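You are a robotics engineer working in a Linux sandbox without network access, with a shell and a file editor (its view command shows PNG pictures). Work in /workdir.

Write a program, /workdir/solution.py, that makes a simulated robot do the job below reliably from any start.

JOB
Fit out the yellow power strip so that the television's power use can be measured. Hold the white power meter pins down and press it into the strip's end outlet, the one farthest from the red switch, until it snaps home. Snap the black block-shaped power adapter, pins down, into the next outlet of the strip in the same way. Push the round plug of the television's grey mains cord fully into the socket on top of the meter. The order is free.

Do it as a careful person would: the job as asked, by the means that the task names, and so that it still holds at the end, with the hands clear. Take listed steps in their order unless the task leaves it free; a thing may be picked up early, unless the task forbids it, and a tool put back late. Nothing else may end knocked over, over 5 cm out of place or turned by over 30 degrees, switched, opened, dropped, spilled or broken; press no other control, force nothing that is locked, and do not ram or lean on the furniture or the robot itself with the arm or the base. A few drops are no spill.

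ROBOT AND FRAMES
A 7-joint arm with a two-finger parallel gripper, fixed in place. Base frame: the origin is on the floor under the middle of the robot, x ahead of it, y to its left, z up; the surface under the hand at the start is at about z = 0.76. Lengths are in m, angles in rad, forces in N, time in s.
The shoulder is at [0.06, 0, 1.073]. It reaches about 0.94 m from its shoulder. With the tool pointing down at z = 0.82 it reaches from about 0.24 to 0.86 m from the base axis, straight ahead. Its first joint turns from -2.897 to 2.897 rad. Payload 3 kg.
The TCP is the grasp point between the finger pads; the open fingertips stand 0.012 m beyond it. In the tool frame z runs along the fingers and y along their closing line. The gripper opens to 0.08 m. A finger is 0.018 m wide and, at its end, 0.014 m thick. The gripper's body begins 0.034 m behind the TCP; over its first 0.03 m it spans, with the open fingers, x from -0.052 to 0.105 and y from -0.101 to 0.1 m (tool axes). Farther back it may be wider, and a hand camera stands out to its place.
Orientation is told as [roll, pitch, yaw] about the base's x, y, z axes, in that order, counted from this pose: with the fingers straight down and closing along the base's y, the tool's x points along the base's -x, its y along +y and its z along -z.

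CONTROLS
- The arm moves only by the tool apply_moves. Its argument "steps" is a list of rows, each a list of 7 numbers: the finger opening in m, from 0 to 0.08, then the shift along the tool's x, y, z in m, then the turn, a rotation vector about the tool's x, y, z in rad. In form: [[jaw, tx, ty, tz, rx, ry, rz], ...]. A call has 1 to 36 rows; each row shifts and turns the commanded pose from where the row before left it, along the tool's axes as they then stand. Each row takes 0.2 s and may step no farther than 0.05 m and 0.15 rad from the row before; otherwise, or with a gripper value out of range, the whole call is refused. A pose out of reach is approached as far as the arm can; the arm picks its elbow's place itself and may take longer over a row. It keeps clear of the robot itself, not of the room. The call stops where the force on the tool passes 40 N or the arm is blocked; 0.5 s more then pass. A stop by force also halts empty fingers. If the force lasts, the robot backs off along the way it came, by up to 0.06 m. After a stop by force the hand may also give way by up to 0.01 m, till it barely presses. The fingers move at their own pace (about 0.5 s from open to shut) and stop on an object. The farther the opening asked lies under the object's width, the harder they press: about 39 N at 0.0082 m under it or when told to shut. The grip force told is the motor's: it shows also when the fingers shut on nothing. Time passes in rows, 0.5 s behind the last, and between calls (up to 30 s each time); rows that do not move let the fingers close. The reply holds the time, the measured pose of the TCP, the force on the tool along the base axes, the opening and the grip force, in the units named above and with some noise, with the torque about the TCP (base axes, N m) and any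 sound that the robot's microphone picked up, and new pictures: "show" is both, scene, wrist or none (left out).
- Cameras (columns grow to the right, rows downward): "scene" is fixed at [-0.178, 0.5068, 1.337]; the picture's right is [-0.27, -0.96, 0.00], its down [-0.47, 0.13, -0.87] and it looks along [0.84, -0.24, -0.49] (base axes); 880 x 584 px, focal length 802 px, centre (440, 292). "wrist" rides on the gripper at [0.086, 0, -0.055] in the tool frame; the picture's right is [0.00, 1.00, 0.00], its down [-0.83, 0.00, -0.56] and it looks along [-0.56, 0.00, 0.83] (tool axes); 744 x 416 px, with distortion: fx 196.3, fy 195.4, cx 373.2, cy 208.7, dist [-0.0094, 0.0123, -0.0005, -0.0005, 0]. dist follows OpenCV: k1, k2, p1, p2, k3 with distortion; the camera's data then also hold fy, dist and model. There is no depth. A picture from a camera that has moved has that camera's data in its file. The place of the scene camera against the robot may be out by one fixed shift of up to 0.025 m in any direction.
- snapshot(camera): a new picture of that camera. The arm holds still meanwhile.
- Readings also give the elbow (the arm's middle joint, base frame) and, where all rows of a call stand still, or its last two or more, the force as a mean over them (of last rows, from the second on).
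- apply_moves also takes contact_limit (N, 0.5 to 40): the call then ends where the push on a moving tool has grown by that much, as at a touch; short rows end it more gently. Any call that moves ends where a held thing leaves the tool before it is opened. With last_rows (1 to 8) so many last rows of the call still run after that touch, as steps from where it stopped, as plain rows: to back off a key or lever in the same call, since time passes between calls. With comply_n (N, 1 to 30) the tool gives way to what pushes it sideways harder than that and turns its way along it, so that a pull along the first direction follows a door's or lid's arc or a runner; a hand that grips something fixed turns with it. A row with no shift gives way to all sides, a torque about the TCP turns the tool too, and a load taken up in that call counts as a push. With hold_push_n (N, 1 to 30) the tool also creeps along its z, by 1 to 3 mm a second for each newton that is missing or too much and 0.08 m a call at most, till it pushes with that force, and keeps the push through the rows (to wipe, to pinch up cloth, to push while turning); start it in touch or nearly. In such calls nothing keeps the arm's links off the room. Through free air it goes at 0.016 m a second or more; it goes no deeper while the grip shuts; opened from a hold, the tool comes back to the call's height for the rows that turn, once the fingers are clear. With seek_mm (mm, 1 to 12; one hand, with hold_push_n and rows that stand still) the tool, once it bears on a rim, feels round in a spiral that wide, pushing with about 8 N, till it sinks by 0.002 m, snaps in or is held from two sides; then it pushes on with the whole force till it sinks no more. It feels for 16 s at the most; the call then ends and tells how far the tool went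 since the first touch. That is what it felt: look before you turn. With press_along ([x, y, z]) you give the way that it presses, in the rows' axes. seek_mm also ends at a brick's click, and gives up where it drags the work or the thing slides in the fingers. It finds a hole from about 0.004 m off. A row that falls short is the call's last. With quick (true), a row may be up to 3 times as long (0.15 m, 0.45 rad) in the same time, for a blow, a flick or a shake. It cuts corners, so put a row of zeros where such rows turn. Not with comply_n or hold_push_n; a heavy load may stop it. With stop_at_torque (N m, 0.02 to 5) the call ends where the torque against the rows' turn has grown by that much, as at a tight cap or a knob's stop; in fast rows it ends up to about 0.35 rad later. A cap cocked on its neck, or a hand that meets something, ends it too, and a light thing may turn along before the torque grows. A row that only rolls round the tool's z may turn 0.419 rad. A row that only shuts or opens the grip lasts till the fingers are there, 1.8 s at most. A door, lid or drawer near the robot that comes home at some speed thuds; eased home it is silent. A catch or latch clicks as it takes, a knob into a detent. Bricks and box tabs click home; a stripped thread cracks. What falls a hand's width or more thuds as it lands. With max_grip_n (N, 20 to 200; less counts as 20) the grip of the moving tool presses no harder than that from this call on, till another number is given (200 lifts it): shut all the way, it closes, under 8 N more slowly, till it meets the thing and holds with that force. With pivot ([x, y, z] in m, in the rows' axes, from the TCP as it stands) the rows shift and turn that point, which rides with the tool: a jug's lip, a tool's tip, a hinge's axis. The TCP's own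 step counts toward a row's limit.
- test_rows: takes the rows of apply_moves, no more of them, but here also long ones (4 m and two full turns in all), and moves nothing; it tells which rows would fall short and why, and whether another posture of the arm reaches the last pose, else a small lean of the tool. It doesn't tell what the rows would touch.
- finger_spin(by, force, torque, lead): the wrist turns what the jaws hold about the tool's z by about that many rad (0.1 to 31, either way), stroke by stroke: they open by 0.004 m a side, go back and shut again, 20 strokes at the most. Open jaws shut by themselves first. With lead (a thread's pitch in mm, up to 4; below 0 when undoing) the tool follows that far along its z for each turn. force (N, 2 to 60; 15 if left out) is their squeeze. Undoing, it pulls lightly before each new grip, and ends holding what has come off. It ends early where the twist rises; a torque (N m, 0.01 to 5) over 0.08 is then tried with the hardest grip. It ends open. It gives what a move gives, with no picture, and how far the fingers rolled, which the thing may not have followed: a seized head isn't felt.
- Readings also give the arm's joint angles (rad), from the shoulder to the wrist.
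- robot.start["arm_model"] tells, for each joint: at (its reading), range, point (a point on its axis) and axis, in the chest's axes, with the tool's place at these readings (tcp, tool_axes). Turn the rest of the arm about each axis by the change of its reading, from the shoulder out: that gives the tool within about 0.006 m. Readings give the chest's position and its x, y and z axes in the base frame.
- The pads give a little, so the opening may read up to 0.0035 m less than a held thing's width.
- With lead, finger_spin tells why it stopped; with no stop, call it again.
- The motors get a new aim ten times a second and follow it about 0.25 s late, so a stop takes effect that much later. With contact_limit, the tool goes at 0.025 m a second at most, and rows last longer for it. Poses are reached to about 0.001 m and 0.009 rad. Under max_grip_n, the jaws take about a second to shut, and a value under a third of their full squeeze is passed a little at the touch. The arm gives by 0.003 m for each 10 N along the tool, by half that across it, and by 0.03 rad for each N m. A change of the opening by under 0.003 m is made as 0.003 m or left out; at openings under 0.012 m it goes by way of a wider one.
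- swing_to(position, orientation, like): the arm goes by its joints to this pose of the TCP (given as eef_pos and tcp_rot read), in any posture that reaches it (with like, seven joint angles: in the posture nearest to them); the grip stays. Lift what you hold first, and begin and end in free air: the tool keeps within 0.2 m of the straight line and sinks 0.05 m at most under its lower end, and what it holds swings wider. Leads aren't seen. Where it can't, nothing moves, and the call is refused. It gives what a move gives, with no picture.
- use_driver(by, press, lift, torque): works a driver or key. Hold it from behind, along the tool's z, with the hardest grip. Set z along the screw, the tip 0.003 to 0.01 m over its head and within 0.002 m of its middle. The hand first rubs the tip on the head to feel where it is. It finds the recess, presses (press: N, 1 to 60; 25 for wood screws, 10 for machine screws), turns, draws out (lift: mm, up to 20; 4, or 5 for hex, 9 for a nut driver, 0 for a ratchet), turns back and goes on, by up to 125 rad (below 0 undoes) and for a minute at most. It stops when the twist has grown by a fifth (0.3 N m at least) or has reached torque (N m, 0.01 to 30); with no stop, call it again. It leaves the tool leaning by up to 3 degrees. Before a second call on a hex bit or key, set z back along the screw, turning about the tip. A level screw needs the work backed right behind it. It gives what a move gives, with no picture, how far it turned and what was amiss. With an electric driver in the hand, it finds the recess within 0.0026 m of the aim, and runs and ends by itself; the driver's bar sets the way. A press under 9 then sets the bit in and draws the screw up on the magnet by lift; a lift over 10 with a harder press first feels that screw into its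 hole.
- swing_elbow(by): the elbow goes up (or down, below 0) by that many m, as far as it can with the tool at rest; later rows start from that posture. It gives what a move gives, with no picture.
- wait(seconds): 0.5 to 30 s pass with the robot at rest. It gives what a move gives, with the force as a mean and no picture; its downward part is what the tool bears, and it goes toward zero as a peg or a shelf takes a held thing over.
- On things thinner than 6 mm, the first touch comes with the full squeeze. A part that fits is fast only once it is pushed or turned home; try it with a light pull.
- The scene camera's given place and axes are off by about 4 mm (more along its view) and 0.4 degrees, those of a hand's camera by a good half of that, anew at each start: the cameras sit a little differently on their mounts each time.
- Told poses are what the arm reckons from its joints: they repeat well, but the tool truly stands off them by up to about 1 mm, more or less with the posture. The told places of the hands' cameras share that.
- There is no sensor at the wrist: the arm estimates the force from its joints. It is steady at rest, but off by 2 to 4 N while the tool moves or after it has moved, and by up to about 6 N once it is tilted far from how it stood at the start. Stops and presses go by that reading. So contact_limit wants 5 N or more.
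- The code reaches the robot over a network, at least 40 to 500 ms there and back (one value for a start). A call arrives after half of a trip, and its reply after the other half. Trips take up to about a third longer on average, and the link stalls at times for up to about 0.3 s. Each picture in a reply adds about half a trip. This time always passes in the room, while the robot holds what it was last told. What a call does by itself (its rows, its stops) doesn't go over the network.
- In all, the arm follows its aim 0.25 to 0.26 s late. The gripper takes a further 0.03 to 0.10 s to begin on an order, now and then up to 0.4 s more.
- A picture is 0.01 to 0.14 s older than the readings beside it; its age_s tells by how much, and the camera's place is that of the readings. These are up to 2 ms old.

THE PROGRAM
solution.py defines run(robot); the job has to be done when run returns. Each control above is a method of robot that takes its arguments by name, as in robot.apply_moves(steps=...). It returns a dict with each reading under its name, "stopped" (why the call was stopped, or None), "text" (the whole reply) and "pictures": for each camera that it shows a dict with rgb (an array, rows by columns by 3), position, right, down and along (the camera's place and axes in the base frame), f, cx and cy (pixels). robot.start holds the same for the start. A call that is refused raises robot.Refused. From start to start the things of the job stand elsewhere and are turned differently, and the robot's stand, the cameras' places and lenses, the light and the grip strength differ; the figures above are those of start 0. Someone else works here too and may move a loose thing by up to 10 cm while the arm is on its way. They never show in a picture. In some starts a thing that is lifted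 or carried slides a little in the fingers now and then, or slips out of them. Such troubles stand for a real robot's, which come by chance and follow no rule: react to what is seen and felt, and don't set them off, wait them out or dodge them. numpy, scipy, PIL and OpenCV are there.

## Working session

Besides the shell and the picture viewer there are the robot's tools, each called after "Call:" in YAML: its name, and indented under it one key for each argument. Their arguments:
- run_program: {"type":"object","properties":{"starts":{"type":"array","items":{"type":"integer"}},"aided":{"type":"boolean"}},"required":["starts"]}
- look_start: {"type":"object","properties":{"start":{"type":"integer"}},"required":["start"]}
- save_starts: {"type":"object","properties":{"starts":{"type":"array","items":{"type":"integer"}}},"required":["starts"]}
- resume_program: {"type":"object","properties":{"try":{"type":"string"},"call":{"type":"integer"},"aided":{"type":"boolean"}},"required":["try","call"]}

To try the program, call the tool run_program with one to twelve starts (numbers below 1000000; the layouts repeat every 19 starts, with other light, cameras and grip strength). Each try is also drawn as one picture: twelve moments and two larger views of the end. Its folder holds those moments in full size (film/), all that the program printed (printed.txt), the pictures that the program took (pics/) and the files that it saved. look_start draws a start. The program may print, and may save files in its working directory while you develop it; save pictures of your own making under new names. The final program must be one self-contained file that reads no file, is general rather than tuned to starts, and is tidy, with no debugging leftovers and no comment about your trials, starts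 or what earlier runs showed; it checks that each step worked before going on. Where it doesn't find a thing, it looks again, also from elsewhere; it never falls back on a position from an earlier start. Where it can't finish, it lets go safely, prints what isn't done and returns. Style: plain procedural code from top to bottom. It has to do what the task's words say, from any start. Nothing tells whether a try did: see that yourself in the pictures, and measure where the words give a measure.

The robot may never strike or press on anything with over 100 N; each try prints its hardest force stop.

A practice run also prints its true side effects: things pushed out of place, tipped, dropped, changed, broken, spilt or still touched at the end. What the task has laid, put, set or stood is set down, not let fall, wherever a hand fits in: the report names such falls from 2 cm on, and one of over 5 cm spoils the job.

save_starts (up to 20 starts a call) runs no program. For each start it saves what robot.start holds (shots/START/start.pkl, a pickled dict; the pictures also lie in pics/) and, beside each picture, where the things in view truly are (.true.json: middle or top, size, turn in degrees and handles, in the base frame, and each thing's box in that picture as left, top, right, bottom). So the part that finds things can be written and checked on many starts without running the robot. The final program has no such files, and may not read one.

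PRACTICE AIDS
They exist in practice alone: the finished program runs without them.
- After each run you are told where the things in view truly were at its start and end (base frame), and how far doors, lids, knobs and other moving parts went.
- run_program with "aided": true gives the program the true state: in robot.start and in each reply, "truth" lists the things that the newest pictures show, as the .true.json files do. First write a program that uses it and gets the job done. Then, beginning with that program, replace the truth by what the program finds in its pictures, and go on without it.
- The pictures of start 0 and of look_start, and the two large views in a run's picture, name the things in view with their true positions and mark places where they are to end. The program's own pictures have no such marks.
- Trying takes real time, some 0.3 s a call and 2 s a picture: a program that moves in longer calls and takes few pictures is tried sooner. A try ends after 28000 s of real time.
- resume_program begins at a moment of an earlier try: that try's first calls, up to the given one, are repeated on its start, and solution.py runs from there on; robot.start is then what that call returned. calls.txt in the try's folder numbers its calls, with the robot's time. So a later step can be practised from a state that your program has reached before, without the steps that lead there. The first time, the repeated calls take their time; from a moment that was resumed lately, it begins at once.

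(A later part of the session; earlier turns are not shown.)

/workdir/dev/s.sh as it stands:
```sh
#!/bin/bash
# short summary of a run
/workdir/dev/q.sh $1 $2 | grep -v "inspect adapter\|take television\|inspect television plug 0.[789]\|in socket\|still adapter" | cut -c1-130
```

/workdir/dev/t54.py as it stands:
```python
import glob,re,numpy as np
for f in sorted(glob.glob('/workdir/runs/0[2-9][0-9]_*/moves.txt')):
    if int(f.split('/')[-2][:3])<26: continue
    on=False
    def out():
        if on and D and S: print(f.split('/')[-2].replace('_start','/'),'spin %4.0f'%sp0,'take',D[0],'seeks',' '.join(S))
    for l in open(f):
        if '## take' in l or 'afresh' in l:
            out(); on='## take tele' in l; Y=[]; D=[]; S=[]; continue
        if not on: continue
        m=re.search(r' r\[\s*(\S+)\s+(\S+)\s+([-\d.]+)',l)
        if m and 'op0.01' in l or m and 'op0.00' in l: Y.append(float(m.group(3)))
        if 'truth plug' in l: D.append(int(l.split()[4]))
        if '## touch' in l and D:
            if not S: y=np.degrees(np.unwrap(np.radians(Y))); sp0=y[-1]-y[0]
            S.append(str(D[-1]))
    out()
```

Call:
run_program:
  starts: [1900,1901,1902,1903,1904,1905,1906,1907,1908,1909]
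  aided: true

```text
start 1900: the program ran to its end; ended at 482 s after 288 calls; force stops 0; side effects: none; picture: runs/047_start1900/film.png
truly, at the start (base frame, m): second board outlet middle [0.493, 0.57, 0.794], turned -33.0 degrees; right board outlet middle [0.6, 0.5, 0.794], turned -33.0 degrees; television plug middle [0.626, 0.359, 0.783], turned 152.0 degrees; meter outlet middle [0.427, 0.336, 0.82], turned -52.0 degrees; power meter middle [0.409, 0.359, 0.782], turned -52.0 degrees; meter reset key middle [0.416, 0.381, 0.81], slid to -0.0 (shut 0.0, open 0.001); meter mode key middle [0.402, 0.4, 0.804], slid to -0.0 (shut 0.0, open 0.001)
truly, at the end (base frame, m): television plug middle [0.599, 0.492, 0.857], turned -34.0 degrees; meter outlet middle [0.599, 0.492, 0.838], turned -34.0 degrees; meter reset key middle [0.574, 0.532, 0.84], slid to -0.0 (shut 0.0, open 0.001); meter mode key middle [0.554, 0.545, 0.84], slid to -0.0 (shut 0.0, open 0.001); power meter middle [0.569, 0.512, 0.809], turned -34.0 degrees; power adapter middle [0.489, 0.563, 0.811], turned -34.0 degrees; gamepad plug middle [0.756, 0.521, 0.791], turned -91.0 degrees; power board middle [0.477, 0.575, 0.777], turned -34.0 degrees; console power switch middle [0.862, 0.434, 0.832], slid to 0.012 (shut 0.0, open 0.012); gamepad cord middle [0.772, 0.595, 0.767]; console reset button middle [0.862, 0.402, 0.831], slid to -0.0 (shut 0.0, open 0.003); game cartridge middle [0.901, 0.474, 0.828], turned -91.0 degrees; sixteen-bit game console middle [0.891, 0.474, 0.794], turned -91.0 degrees; phono plug middle [0.719, 0.736, 0.765], turned -37.0 degrees; power board switch middle [0.348, 0.663, 0.796], turned to 12.0 degrees (shut -12.0,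 open 12.0); adapter cord middle [0.785, 0.702, 0.771]
truly, parts that move: meter reset key slides from 0 (shut) to 1 (open) mm: -0 at the start, -0 to -0 on the way, -0 at the end; meter mode key slides from 0 (shut) to 1 (open) mm: -0 at the start, -0 to -0 on the way, -0 at the end; console reset button slides from 0 (shut) to 3 (open) mm: -0 at the start, -0 to -0 on the way, -0 at the end; console power switch slides from 0 (shut) to 12 (open) mm: 12 at the start, 12 to 12 on the way, 12 at the end; power board switch turns from -12 (shut) to 12 (open) degrees: 12 at the start, 12 to 12 on the way, 12 at the end; universal remote mute key slides from 0 (shut) to 1 (open) mm: -0 at the start, -0 to -0 on the way, -0 at the end

start 1901: the program ran to its end; ended at 466 s after 266 calls; force stops 0; side effects: none; picture: runs/047_start1901/film.png
truly, at the start (base frame, m): second board outlet middle [0.493, 0.57, 0.794], turned -33.0 degrees; right board outlet middle [0.6, 0.5, 0.794], turned -33.0 degrees; television plug middle [0.587, 0.216, 0.786], turned -72.0 degrees; meter outlet middle [0.427, 0.336, 0.82], turned -52.0 degrees; meter reset key middle [0.416, 0.381, 0.81], slid to -0.0 (shut 0.0, open 0.001); meter mode key middle [0.402, 0.4, 0.804], slid to -0.0 (shut 0.0, open 0.001); power meter middle [0.409, 0.359, 0.782], turned -52.0 degrees; power adapter middle [0.379, 0.506, 0.791], turned -45.0 degrees; power board middle [0.479, 0.579, 0.777], turned -33.0 degrees; power board switch middle [0.348, 0.664, 0.796], turned to 12.0 degrees (shut -12.0, open 12.0)
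truly, at the end (base frame, m): television plug middle [0.597, 0.496, 0.857], turned -34.0 degrees; meter outlet middle [0.597, 0.494, 0.838], turned -34.0 degrees; meter reset key middle [0.572, 0.535, 0.84], slid to -0.0 (shut 0.0, open 0.001); meter mode key middle [0.552, 0.548, 0.84], slid to -0.0 (shut 0.0, open 0.001); power meter middle [0.567, 0.515, 0.809], turned -34.0 degrees; power adapter middle [0.487, 0.565, 0.811], turned -34.0 degrees; gamepad plug middle [0.756, 0.521, 0.791], turned -91.0 degrees; power board middle [0.475, 0.578, 0.777], turned -34.0 degrees; console power switch middle [0.862, 0.434, 0.832], slid to 0.012 (shut 0.0, open 0.012); gamepad cord middle [0.772, 0.595, 0.767]; game cartridge middle [0.901, 0.474, 0.828], turned -91.0 degrees; sixteen-bit game console middle [0.891, 0.474, 0.794], turned -91.0 degrees; phono plug middle [0.719, 0.736, 0.765], turned -37.0 degrees; power board switch middle [0.346, 0.665, 0.796], turned to 12.0 degrees (shut -12.0, open 12.0); adapter cord middle [0.784, 0.701, 0.771]; phono plug middle [0.731, 0.75, 0.765], turned -27.0 degrees
truly, parts that move: meter reset key slides from 0 (shut) to 1 (open) mm: -0 at the start, -0 to -0 on the way, -0 at the end; meter mode key slides from 0 (shut) to 1 (open) mm: -0 at the start, -0 to -0 on the way, -0 at the end; power board switch turns from -12 (shut) to 12 (open) degrees: 12 at the start, 12 to 12 on the way, 12 at the end; console power switch slides from 0 (shut) to 12 (open) mm: 12 at the start, 12 to 12 on the way, 12 at the end; console reset button slides from 0 (shut) to 3 (open) mm: -0 at the start, -0 to -0 on the way, -0 at the end; television remote power key slides from 0 (shut) to 1 (open) mm: -0 at the start, -0 to -0 on the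 way, -0 at the end; television remote source key slides from 0 (shut) to 1 (open) mm: -0 at the start, -0 to -0 on the way, -0 at the end; television remote one key slides from 0 (shut) to 1 (open) mm: -0 at the start, -0 to -0 on the way, -0 at the end

start 1902: the program ran to its end; ended at 636 s after 333 calls; force stops 0; side effects: none; picture: runs/047_start1902/film.png
truly, at the start (base frame, m): second board outlet middle [0.564, 0.57, 0.794], turned -33.0 degrees; right board outlet middle [0.671, 0.5, 0.794], turned -33.0 degrees; television plug middle [0.629, 0.297, 0.793], turned -51.0 degrees; meter outlet middle [0.498, 0.336, 0.82], turned -52.0 degrees
truly, at the end (base frame, m): television plug middle [0.674, 0.498, 0.858], turned -34.0 degrees; meter outlet middle [0.673, 0.498, 0.838], turned -34.0 degrees; meter reset key middle [0.648, 0.538, 0.84], slid to -0.0 (shut 0.0, open 0.001); meter mode key middle [0.628, 0.551, 0.84], slid to -0.0 (shut 0.0, open 0.001); power meter middle [0.642, 0.518, 0.809], turned -34.0 degrees; power adapter middle [0.561, 0.567, 0.811], turned -33.0 degrees; power board middle [0.549, 0.579, 0.777], turned -33.0 degrees; gamepad plug middle [0.826, 0.521, 0.791], turned -91.0 degrees; console power switch middle [0.933, 0.434, 0.832], slid to 0.012 (shut 0.0, open 0.012); gamepad cord middle [0.843, 0.595, 0.767]; console reset button middle [0.932, 0.402, 0.831], slid to -0.0 (shut 0.0, open 0.003); game cartridge middle [0.972, 0.474, 0.828], turned -91.0 degrees; sixteen-bit game console middle [0.962, 0.474, 0.794], turned -91.0 degrees; phono plug middle [0.789, 0.736, 0.765], turned -37.0 degrees; adapter cord middle [0.855, 0.702, 0.771]; phono plug middle [0.802, 0.75, 0.765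], turned -27.0 degrees
truly, parts that move: meter reset key slides from 0 (shut) to 1 (open) mm: -0 at the start, -0 to -0 on the way, -0 at the end; meter mode key slides from 0 (shut) to 1 (open) mm: -0 at the start, -0 to -0 on the way, -0 at the end; power board switch turns from -12 (shut) to 12 (open) degrees: 12 at the start, 12 to 12 on the way, 12 at the end; universal remote louder key slides from 0 (shut) to 1 (open) mm: -0 at the start, -0 to -0 on the way, -0 at the end; console power switch slides from 0 (shut) to 12 (open) mm: 12 at the start, 12 to 12 on the way, 12 at the end; console reset button slides from 0 (shut) to 3 (open) mm: -0 at the start, -0 to -0 on the way, -0 at the end; universal remote mute key slides from 0 (shut) to 1 (open) mm: -0 at the start, -0 to -0 on the way, -0 at the end; television remote power key slides from 0 (shut) to 1 (open) mm: -0 at the start, -0 to -0 on the way, -0 at the end

start 1903: the program ran to its end; ended at 523 s after 282 calls; force stops 0; side effects: none; picture: runs/047_start1903/film.png
truly, at the start (base frame, m): second board outlet middle [0.493, 0.57, 0.794], turned -33.0 degrees; right board outlet middle [0.6, 0.5, 0.794], turned -33.0 degrees; television plug middle [0.774, 0.25, 0.793], turned 108.0 degrees; meter outlet middle [0.427, 0.337, 0.82], turned -52.0 degrees; meter reset key middle [0.416, 0.382, 0.81], slid to -0.0 (shut 0.0, open 0.001); power meter middle [0.409, 0.359, 0.782], turned -52.0 degrees; meter mode key middle [0.402, 0.4, 0.804], slid to -0.0 (shut 0.0, open 0.001); power adapter middle [0.379, 0.506, 0.791], turned -45.0 degrees; power board middle [0.478, 0.579, 0.777], turned -33.0 degrees
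truly, at the end (base frame, m): television plug middle [0.601, 0.49, 0.858], turned -35.0 degrees; meter outlet middle [0.601, 0.488, 0.838], turned -35.0 degrees; meter reset key middle [0.577, 0.529, 0.84], slid to -0.0 (shut 0.0, open 0.001); meter mode key middle [0.557, 0.543, 0.84], slid to -0.0 (shut 0.0, open 0.001); power meter middle [0.571, 0.509, 0.809], turned -35.0 degrees; power adapter middle [0.491, 0.56, 0.81], turned -35.0 degrees; gamepad plug middle [0.756, 0.521, 0.791], turned -91.0 degrees; power board middle [0.479, 0.572, 0.777], turned -35.0 degrees; console power switch middle [0.862, 0.435, 0.832], slid to 0.012 (shut 0.0, open 0.012); gamepad cord middle [0.772, 0.595, 0.767]; console reset button middle [0.862, 0.403, 0.831], slid to -0.0 (shut 0.0, open 0.003); game cartridge middle [0.901, 0.474, 0.828], turned -91.0 degrees; sixteen-bit game console middle [0.891, 0.474, 0.794], turned -91.0 degrees; phono plug middle [0.718, 0.736, 0.765], turned -37.0 degrees; power board switch middle [0.35, 0.66, 0.796], turned to 12.0 degrees (shut -12.0, open 12.0); adapter cord middle [0.785, 0.702, 0.771]
truly, parts that move: meter reset key slides from 0 (shut) to 1 (open) mm: -0 at the start, -0 to -0 on the way, -0 at the end; meter mode key slides from 0 (shut) to 1 (open) mm: -0 at the start, -0 to -0 on the way, -0 at the end; power board switch turns from -12 (shut) to 12 (open) degrees: 12 at the start, 12 to 12 on the way, 12 at the end; console power switch slides from 0 (shut) to 12 (open) mm: 12 at the start, 12 to 12 on the way, 12 at the end; console reset button slides from 0 (shut) to 3 (open) mm: -0 at the start, -0 to -0 on the way, -0 at the end; television remote power key slides from 0 (shut) to 1 (open) mm: -0 at the start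, -0 to -0 on the way, -0 at the end; television remote source key slides from 0 (shut) to 1 (open) mm: -0 at the start, -0 to -0 on the way, -0 at the end; television remote one key slides from 0 (shut) to 1 (open) mm: -0 at the start, -0 to -0 on the way, -0 at the end

start 1904: the program ran to its end; ended at 470 s after 283 calls; force stops 0; side effects: none; picture: runs/047_start1904/film.png
truly, at the start (base frame, m): second board outlet middle [0.564, 0.57, 0.794], turned -33.0 degrees; right board outlet middle [0.671, 0.5, 0.794], turned -33.0 degrees; television plug middle [0.636, 0.24, 0.784], turned -172.0 degrees; meter outlet middle [0.498, 0.336, 0.82], turned -52.0 degrees; dust brush middle [0.035, 0.742, 0.778], turned -31.0 degrees; power adapter middle [0.45, 0.506, 0.791], turned -45.0 degrees
truly, at the end (base frame, m): television plug middle [0.675, 0.5, 0.857], turned -33.0 degrees; meter outlet middle [0.674, 0.499, 0.838], turned -33.0 degrees; meter reset key middle [0.648, 0.539, 0.84], slid to -0.0 (shut 0.0, open 0.001); meter mode key middle [0.628, 0.552, 0.84], slid to -0.0 (shut 0.0, open 0.001); power meter middle [0.643, 0.519, 0.809], turned -33.0 degrees; power adapter middle [0.562, 0.567, 0.811], turned -33.0 degrees; power board middle [0.55, 0.579, 0.777], turned -33.0 degrees; gamepad plug middle [0.826, 0.521, 0.791], turned -91.0 degrees; console power switch middle [0.933, 0.434, 0.832], slid to 0.012 (shut 0.0, open 0.012); gamepad cord middle [0.843, 0.595, 0.767]; game cartridge middle [0.972, 0.474, 0.828], turned -91.0 degrees; sixteen-bit game console middle [0.962, 0.474, 0.794], turned -91.0 degrees; phono plug middle [0.789, 0.736, 0.765], turned -37.0 degrees; adapter cord middle [0.856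, 0.702, 0.771]; phono plug middle [0.802, 0.75, 0.765], turned -27.0 degrees; phono plug middle [0.92, 0.312, 0.765], turned 164.0 degrees
truly, parts that move: power board switch turns from -12 (shut) to 12 (open) degrees: 12 at the start, 12 to 12 on the way, 12 at the end; meter mode key slides from 0 (shut) to 1 (open) mm: -0 at the start, -0 to -0 on the way, -0 at the end; meter reset key slides from 0 (shut) to 1 (open) mm: -0 at the start, -0 to -0 on the way, -0 at the end; universal remote mute key slides from 0 (shut) to 1 (open) mm: -0 at the start, -0 to -0 on the way, -0 at the end; console power switch slides from 0 (shut) to 12 (open) mm: 12 at the start, 12 to 12 on the way, 12 at the end; console reset button slides from 0 (shut) to 3 (open) mm: -0 at the start, -0 to -0 on the way, -0 at the end; television remote power key slides from 0 (shut) to 1 (open) mm: -0 at the start, -0 to -0 on the way, -0 at the end; television remote source key slides from 0 (shut) to 1 (open) mm: -0 at the start, -0 to -0 on the way, -0 at the end

start 1905: the program ran to its end; ended at 579 s after 316 calls; force stops 0; side effects: none; picture: runs/047_start1905/film.png
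truly, at the start (base frame, m): second board outlet middle [0.528, 0.605, 0.794], turned -33.0 degrees; right board outlet middle [0.635, 0.536, 0.794], turned -33.0 degrees; television plug middle [0.695, 0.335, 0.794], turned 168.0 degrees; meter outlet middle [0.462, 0.372, 0.82], turned -52.0 degrees; power meter middle [0.445, 0.394, 0.782], turned -52.0 degrees; meter reset key middle [0.451, 0.417, 0.81], slid to -0.0 (shut 0.0, open 0.001); meter mode key middle [0.437, 0.435, 0.804], slid to -0.0 (shut 0.0, open 0.001)
truly, at the end (base frame, m): television plug middle [0.642, 0.535, 0.858], turned -33.0 degrees; meter outlet middle [0.642, 0.533, 0.838], turned -33.0 degrees; meter reset key middle [0.616, 0.573, 0.84], slid to -0.0 (shut 0.0, open 0.001); meter mode key middle [0.596, 0.586, 0.84], slid to -0.0 (shut 0.0, open 0.001); power meter middle [0.611, 0.553, 0.809], turned -33.0 degrees; power adapter middle [0.53, 0.601, 0.811], turned -33.0 degrees; power board middle [0.517, 0.613, 0.777], turned -33.0 degrees; gamepad plug middle [0.791, 0.557, 0.791], turned -91.0 degrees; console power switch middle [0.897, 0.47, 0.832], slid to 0.012 (shut 0.0, open 0.012); gamepad cord middle [0.808, 0.63, 0.767]; console reset button middle [0.897, 0.438, 0.831], slid to -0.0 (shut 0.0, open 0.003); game cartridge middle [0.936, 0.509, 0.828], turned -91.0 degrees; sixteen-bit game console middle [0.926, 0.509, 0.794], turned -91.0 degrees; phono plug middle [0.754, 0.771, 0.765], turned -37.0 degrees; adapter cord middle [0.82, 0.737, 0.771]; phono plug middle [0.766, 0.786, 0.765], turned -27.0 degrees
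truly, parts that move: meter reset key slides from 0 (shut) to 1 (open) mm: -0 at the start, -0 to -0 on the way, -0 at the end; meter mode key slides from 0 (shut) to 1 (open) mm: -0 at the start, -0 to -0 on the way, -0 at the end; console reset button slides from 0 (shut) to 3 (open) mm: -0 at the start, -0 to -0 on the way, -0 at the end; console power switch slides from 0 (shut) to 12 (open) mm: 12 at the start, 12 to 12 on the way, 12 at the end; power board switch turns from -12 (shut) to 12 (open) degrees: 12 at the start, 12 to 12 on the way, 12 at the end; television remote power key slides from 0 (shut) to 1 (open) mm: -0 at the start, -0 to -0 on the way, -0 at the end; television remote source key slides from 0 (shut) to 1 (open) mm: -0 at the start, -0 to -0 on the way, -0 at the end; television remote one key slides from 0 (shut) to 1 (open) mm: -0 at the start, -0 to -0 on the way, -0 at the end

start 1906: the program ran to its end; ended at 472 s after 272 calls; force stops 0; side effects: none; picture: runs/047_start1906/film.png
truly, at the start (base frame, m): second board outlet middle [0.457, 0.535, 0.794], turned -33.0 degrees; right board outlet middle [0.565, 0.465, 0.794], turned -33.0 degrees; television plug middle [0.54, 0.331, 0.783], turned 62.0 degrees; meter outlet middle [0.391, 0.301, 0.82], turned -52.0 degrees; power adapter middle [0.343, 0.471, 0.791], turned -45.0 degrees; meter mode key middle [0.366, 0.365, 0.804], slid to -0.0 (shut 0.0, open 0.001); meter reset key middle [0.381, 0.346, 0.81], slid to -0.0 (shut 0.0, open 0.001); power board switch middle [0.312, 0.628, 0.796], turned to 12.0 degrees (shut -12.0, open 12.0); power meter middle [0.374, 0.323, 0.782], turned -52.0 degrees; power board middle [0.443, 0.544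, 0.777], turned -33.0 degrees; coiled av lead middle [0.409, 0.773, 0.806], turned -53.0 degrees
truly, at the end (base frame, m): television plug middle [0.567, 0.462, 0.857], turned -33.0 degrees; meter outlet middle [0.566, 0.461, 0.838], turned -33.0 degrees; meter reset key middle [0.541, 0.501, 0.84], slid to -0.0 (shut 0.0, open 0.001); meter mode key middle [0.521, 0.514, 0.84], slid to -0.0 (shut 0.0, open 0.001); power meter middle [0.536, 0.481, 0.809], turned -33.0 degrees; power adapter middle [0.455, 0.53, 0.811], turned -33.0 degrees; gamepad plug middle [0.72, 0.486, 0.791], turned -91.0 degrees; power board middle [0.443, 0.543, 0.777], turned -33.0 degrees; console power switch middle [0.827, 0.399, 0.832], slid to 0.012 (shut 0.0, open 0.012); gamepad cord middle [0.737, 0.56, 0.767]; console reset button middle [0.826, 0.367, 0.831], slid to -0.0 (shut 0.0, open 0.003); game cartridge middle [0.865, 0.439, 0.828], turned -91.0 degrees; sixteen-bit game console middle [0.855, 0.439, 0.794], turned -91.0 degrees; phono plug middle [0.683, 0.701, 0.765], turned -37.0 degrees; adapter cord middle [0.75, 0.666, 0.771]; phono plug middle [0.696, 0.715, 0.765], turned -27.0 degrees
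truly, parts that move: meter mode key slides from 0 (shut) to 1 (open) mm: -0 at the start, -0 to -0 on the way, -0 at the end; meter reset key slides from 0 (shut) to 1 (open) mm: -0 at the start, -0 to -0 on the way, -0 at the end; power board switch turns from -12 (shut) to 12 (open) degrees: 12 at the start, 12 to 12 on the way, 12 at the end; universal remote mute key slides from 0 (shut) to 1 (open) mm: -0 at the start, -0 to -0 on the way, -0 at the end; console power switch slides from 0 (shut) to 12 (open) mm: 12 at the start, 12 to 12 on the way, 12 at the end; console reset button slides from 0 (shut) to 3 (open) mm: -0 at the start, -0 to -0 on the way, -0 at the end

start 1907: the program ran to its end; ended at 585 s after 282 calls; force stops 0; side effects: none; picture: runs/047_start1907/film.png
truly, at the start (base frame, m): second board outlet middle [0.493, 0.57, 0.794], turned -33.0 degrees; right board outlet middle [0.6, 0.5, 0.794], turned -33.0 degrees; television plug middle [0.601, 0.347, 0.783], turned 63.0 degrees; meter outlet middle [0.427, 0.337, 0.82], turned -52.0 degrees; meter reset key middle [0.416, 0.382, 0.81], slid to -0.0 (shut 0.0, open 0.001); power meter middle [0.409, 0.359, 0.782], turned -52.0 degrees; meter mode key middle [0.402, 0.4, 0.804], slid to -0.0 (shut 0.0, open 0.001); power adapter middle [0.379, 0.506, 0.791], turned -45.0 degrees
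truly, at the end (base frame, m): television plug middle [0.602, 0.498, 0.857], turned -33.0 degrees; meter outlet middle [0.602, 0.497, 0.838], turned -33.0 degrees; meter reset key middle [0.577, 0.537, 0.84], slid to -0.0 (shut 0.0, open 0.001); meter mode key middle [0.557, 0.55, 0.84], slid to -0.0 (shut 0.0, open 0.001); power meter middle [0.571, 0.517, 0.809], turned -33.0 degrees; power adapter middle [0.49, 0.566, 0.811], turned -33.0 degrees; gamepad plug middle [0.756, 0.521, 0.791], turned -91.0 degrees; power board middle [0.478, 0.578, 0.777], turned -33.0 degrees; console power switch middle [0.862, 0.435, 0.832], slid to 0.012 (shut 0.0, open 0.012); gamepad cord middle [0.772, 0.595, 0.767]; game cartridge middle [0.901, 0.474, 0.828], turned -91.0 degrees; sixteen-bit game console middle [0.891, 0.474, 0.794], turned -91.0 degrees; phono plug middle [0.718, 0.736, 0.765], turned -37.0 degrees; adapter cord middle [0.784, 0.702, 0.771]; power board switch middle [0.347, 0.663, 0.796], turned to 12.0 degrees (shut -12.0, open 12.0); phono plug middle [0.731, 0.75, 0.765], turned -27.0 degrees
truly, parts that move: meter reset key slides from 0 (shut) to 1 (open) mm: -0 at the start, -0 to -0 on the way, -0 at the end; meter mode key slides from 0 (shut) to 1 (open) mm: -0 at the start, -0 to -0 on the way, -0 at the end; power board switch turns from -12 (shut) to 12 (open) degrees: 12 at the start, 12 to 12 on the way, 12 at the end; universal remote mute key slides from 0 (shut) to 1 (open) mm: -0 at the start, -0 to -0 on the way, -0 at the end; console power switch slides from 0 (shut) to 12 (open) mm: 12 at the start, 12 to 12 on the way, 12 at the end; console reset button slides from 0 (shut) to 3 (open) mm: -0 at the start, -0 to -0 on the way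, -0 at the end; television remote power key slides from 0 (shut) to 1 (open) mm: -0 at the start, -0 to -0 on the way, -0 at the end; television remote source key slides from 0 (shut) to 1 (open) mm: -0 at the start, -0 to -0 on the way, -0 at the end

start 1908: the program ran to its end; ended at 519 s after 291 calls; force stops 0; side effects: none; picture: runs/047_start1908/film.png
truly, at the start (base frame, m): second board outlet middle [0.493, 0.57, 0.794], turned -33.0 degrees; right board outlet middle [0.6, 0.5, 0.794], turned -33.0 degrees; television plug middle [0.745, 0.271, 0.793], turned 78.0 degrees; meter outlet middle [0.427, 0.336, 0.82], turned -52.0 degrees; light pen plug middle [0.732, 0.168, 0.767], turned 45.0 degrees
truly, at the end (base frame, m): television plug middle [0.605, 0.497, 0.857], turned -34.0 degrees; meter outlet middle [0.604, 0.497, 0.838], turned -34.0 degrees; meter reset key middle [0.579, 0.537, 0.84], slid to -0.0 (shut 0.0, open 0.001); meter mode key middle [0.559, 0.55, 0.84], slid to -0.0 (shut 0.0, open 0.001); power meter middle [0.573, 0.517, 0.809], turned -34.0 degrees; power adapter middle [0.492, 0.565, 0.811], turned -33.0 degrees; gamepad plug middle [0.756, 0.521, 0.791], turned -91.0 degrees; power board middle [0.48, 0.578, 0.777], turned -33.0 degrees; console power switch middle [0.862, 0.434, 0.832], slid to 0.012 (shut 0.0, open 0.012); gamepad cord middle [0.772, 0.595, 0.767]; console reset button middle [0.862, 0.402, 0.831], slid to -0.0 (shut 0.0, open 0.003); game cartridge middle [0.901, 0.474, 0.828], turned -91.0 degrees; sixteen-bit game console middle [0.891, 0.474, 0.794], turned -91.0 degrees; phono plug middle [0.719, 0.736, 0.765], turned -37.0 degrees; adapter cord middle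 [0.785, 0.701, 0.771]; power board switch middle [0.348, 0.662, 0.796], turned to 12.0 degrees (shut -12.0, open 12.0)
truly, parts that move: meter reset key slides from 0 (shut) to 1 (open) mm: -0 at the start, -0 to -0 on the way, -0 at the end; meter mode key slides from 0 (shut) to 1 (open) mm: -0 at the start, -0 to -0 on the way, -0 at the end; console reset button slides from 0 (shut) to 3 (open) mm: -0 at the start, -0 to -0 on the way, -0 at the end; console power switch slides from 0 (shut) to 12 (open) mm: 12 at the start, 12 to 12 on the way, 12 at the end; television remote power key slides from 0 (shut) to 1 (open) mm: -0 at the start, -0 to -0 on the way, -0 at the end; television remote source key slides from 0 (shut) to 1 (open) mm: -0 at the start, -0 to -0 on the way, -0 at the end; power board switch turns from -12 (shut) to 12 (open) degrees: 12 at the start, 12 to 12 on the way, 12 at the end; television remote one key slides from 0 (shut) to 1 (open) mm: -0 at the start, -0 to -0 on the way, -0 at the end

start 1909: the program ran to its end; ended at 578 s after 292 calls; force stops 0; side effects: none; picture: runs/047_start1909/film.png
truly, at the start (base frame, m): second board outlet middle [0.528, 0.535, 0.794], turned -33.0 degrees; right board outlet middle [0.636, 0.465, 0.794], turned -33.0 degrees; television plug middle [0.664, 0.383, 0.793], turned -105.0 degrees; meter outlet middle [0.462, 0.301, 0.82], turned -52.0 degrees; meter reset key middle [0.452, 0.346, 0.81], slid to -0.0 (shut 0.0, open 0.001); power meter middle [0.445, 0.323, 0.782], turned -52.0 degrees; meter mode key middle [0.437, 0.364, 0.804], slid to -0.0 (shut 0.0, open 0.001)
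truly, at the end (base frame, m): television plug middle [0.64, 0.465, 0.857], turned -33.0 degrees; meter outlet middle [0.639, 0.465, 0.838], turned -33.0 degrees; meter reset key middle [0.614, 0.504, 0.84], slid to -0.0 (shut 0.0, open 0.001); meter mode key middle [0.593, 0.517, 0.84], slid to -0.0 (shut 0.0, open 0.001); power meter middle [0.609, 0.484, 0.809], turned -33.0 degrees; power adapter middle [0.527, 0.533, 0.811], turned -33.0 degrees; gamepad plug middle [0.791, 0.486, 0.791], turned -91.0 degrees; power board middle [0.515, 0.545, 0.777], turned -33.0 degrees; gamepad cord middle [0.808, 0.559, 0.767]; console power switch middle [0.898, 0.399, 0.832], slid to 0.012 (shut 0.0, open 0.012); game cartridge middle [0.936, 0.438, 0.828], turned -91.0 degrees; phono plug middle [0.754, 0.7, 0.765], turned -37.0 degrees; sixteen-bit game console middle [0.926, 0.438, 0.794], turned -91.0 degrees; adapter cord middle [0.82, 0.667, 0.771]; power board switch middle [0.383, 0.628, 0.796], turned to 12.0 degrees (shut -12.0, open 12.0); phono plug middle [0.767, 0.715, 0.765], turned -27.0 degrees
truly, parts that move: meter reset key slides from 0 (shut) to 1 (open) mm: -0 at the start, -0 to -0 on the way, -0 at the end; meter mode key slides from 0 (shut) to 1 (open) mm: -0 at the start, -0 to -0 on the way, -0 at the end; power board switch turns from -12 (shut) to 12 (open) degrees: 12 at the start, 12 to 12 on the way, 12 at the end; universal remote mute key slides from 0 (shut) to 1 (open) mm: -0 at the start, -0 to -0 on the way, -0 at the end; console power switch slides from 0 (shut) to 12 (open) mm: 12 at the start, 12 to 12 on the way, 12 at the end; console reset button slides from 0 (shut) to 3 (open) mm: -0 at the start, -0 to -0 on the way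, -0 at the end; universal remote louder key slides from 0 (shut) to 1 (open) mm: -0 at the start, -0 to -0 on the way, -0 at the end
```

```bash
cd /workdir/dev; ./s.sh 047 | grep -v twist; python3 t54.py | tail -11
```

```text
=== 047_start1900
196 STRIP (array([0.597, 0.493]), np.float64(-34.2))
=== 047_start1901
139 seek failed 
176 STRIP (array([0.595, 0.494]), np.float64(-34.4))
=== 047_start1902
75 press 32 2.4 [-1.3, -2.8, -0.2]
78 press 35 snap 0.3 [1.3, -0.4, 0.9]
273 seek failed dyaw 3 tilt 2/1
288 seek failed dyaw 2 tilt 2/0
=== 047_start1903
141 seek failed 
178 STRIP (array([0.602, 0.492]), np.float64(-33.6))
=== 047_start1904
134 held 0.96 [2.4 -0.2 -15.1 0. 1.1 0.8]
233 held 0.88 [-0. -0.1 -5.5 -0.1 2.8 -0.2]
=== 047_start1905
68 press 32 0.2 [-9.6, -8.9, 24.8]
75 press 35 snap -2.0 [-5.1, -5.2, 1.8]
110 STRIP (array([0.638, 0.533]), np.float64(-33.2))
282 press 32 1.0 [-5.3, -7.0, 24.9]
291 press 35 snap 0.8 [-5.1, -4.0, 2.9]
=== 047_start1906
219 held 0.86 [0.2 0.2 -7.7 -2.9 2.5 0.1]
227 held 0.32 [0.1 0. -0.1 0.5 -4. -0. ]
229 held 0.45 [-0. -0. -0.2 0.4 0.1 -0.9]
231 held 0.43 [-0.1 -0. -0.2 1.1 4.6 -0.3]
239 seek failed dyaw -2 tilt 3/0
=== 047_start1907
248 press 32 0.8 [-0.8, -4.8, 25.9]
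257 press 35 snap 0.1 [-0.8, -1.3, 3.3]
=== 047_start1908
=== 047_start1909
046/158 spin -117 take 6 seeks 4
047/1900 spin -214 take 0 seeks -1
047/1901 spin   41 take 3 seeks 3
047/1902 spin   15 take 3 seeks 3 2 10
047/1903 spin -144 take 0 seeks -3
047/1904 spin  119 take 0 seeks 3
047/1905 spin -202 take 1 seeks -2
047/1906 spin -118 take 6 seeks -2
047/1907 spin -121 take 0 seeks 4
047/1908 spin -111 take 0 seeks 0
047/1909 spin   68 take 4 seeks 4
```

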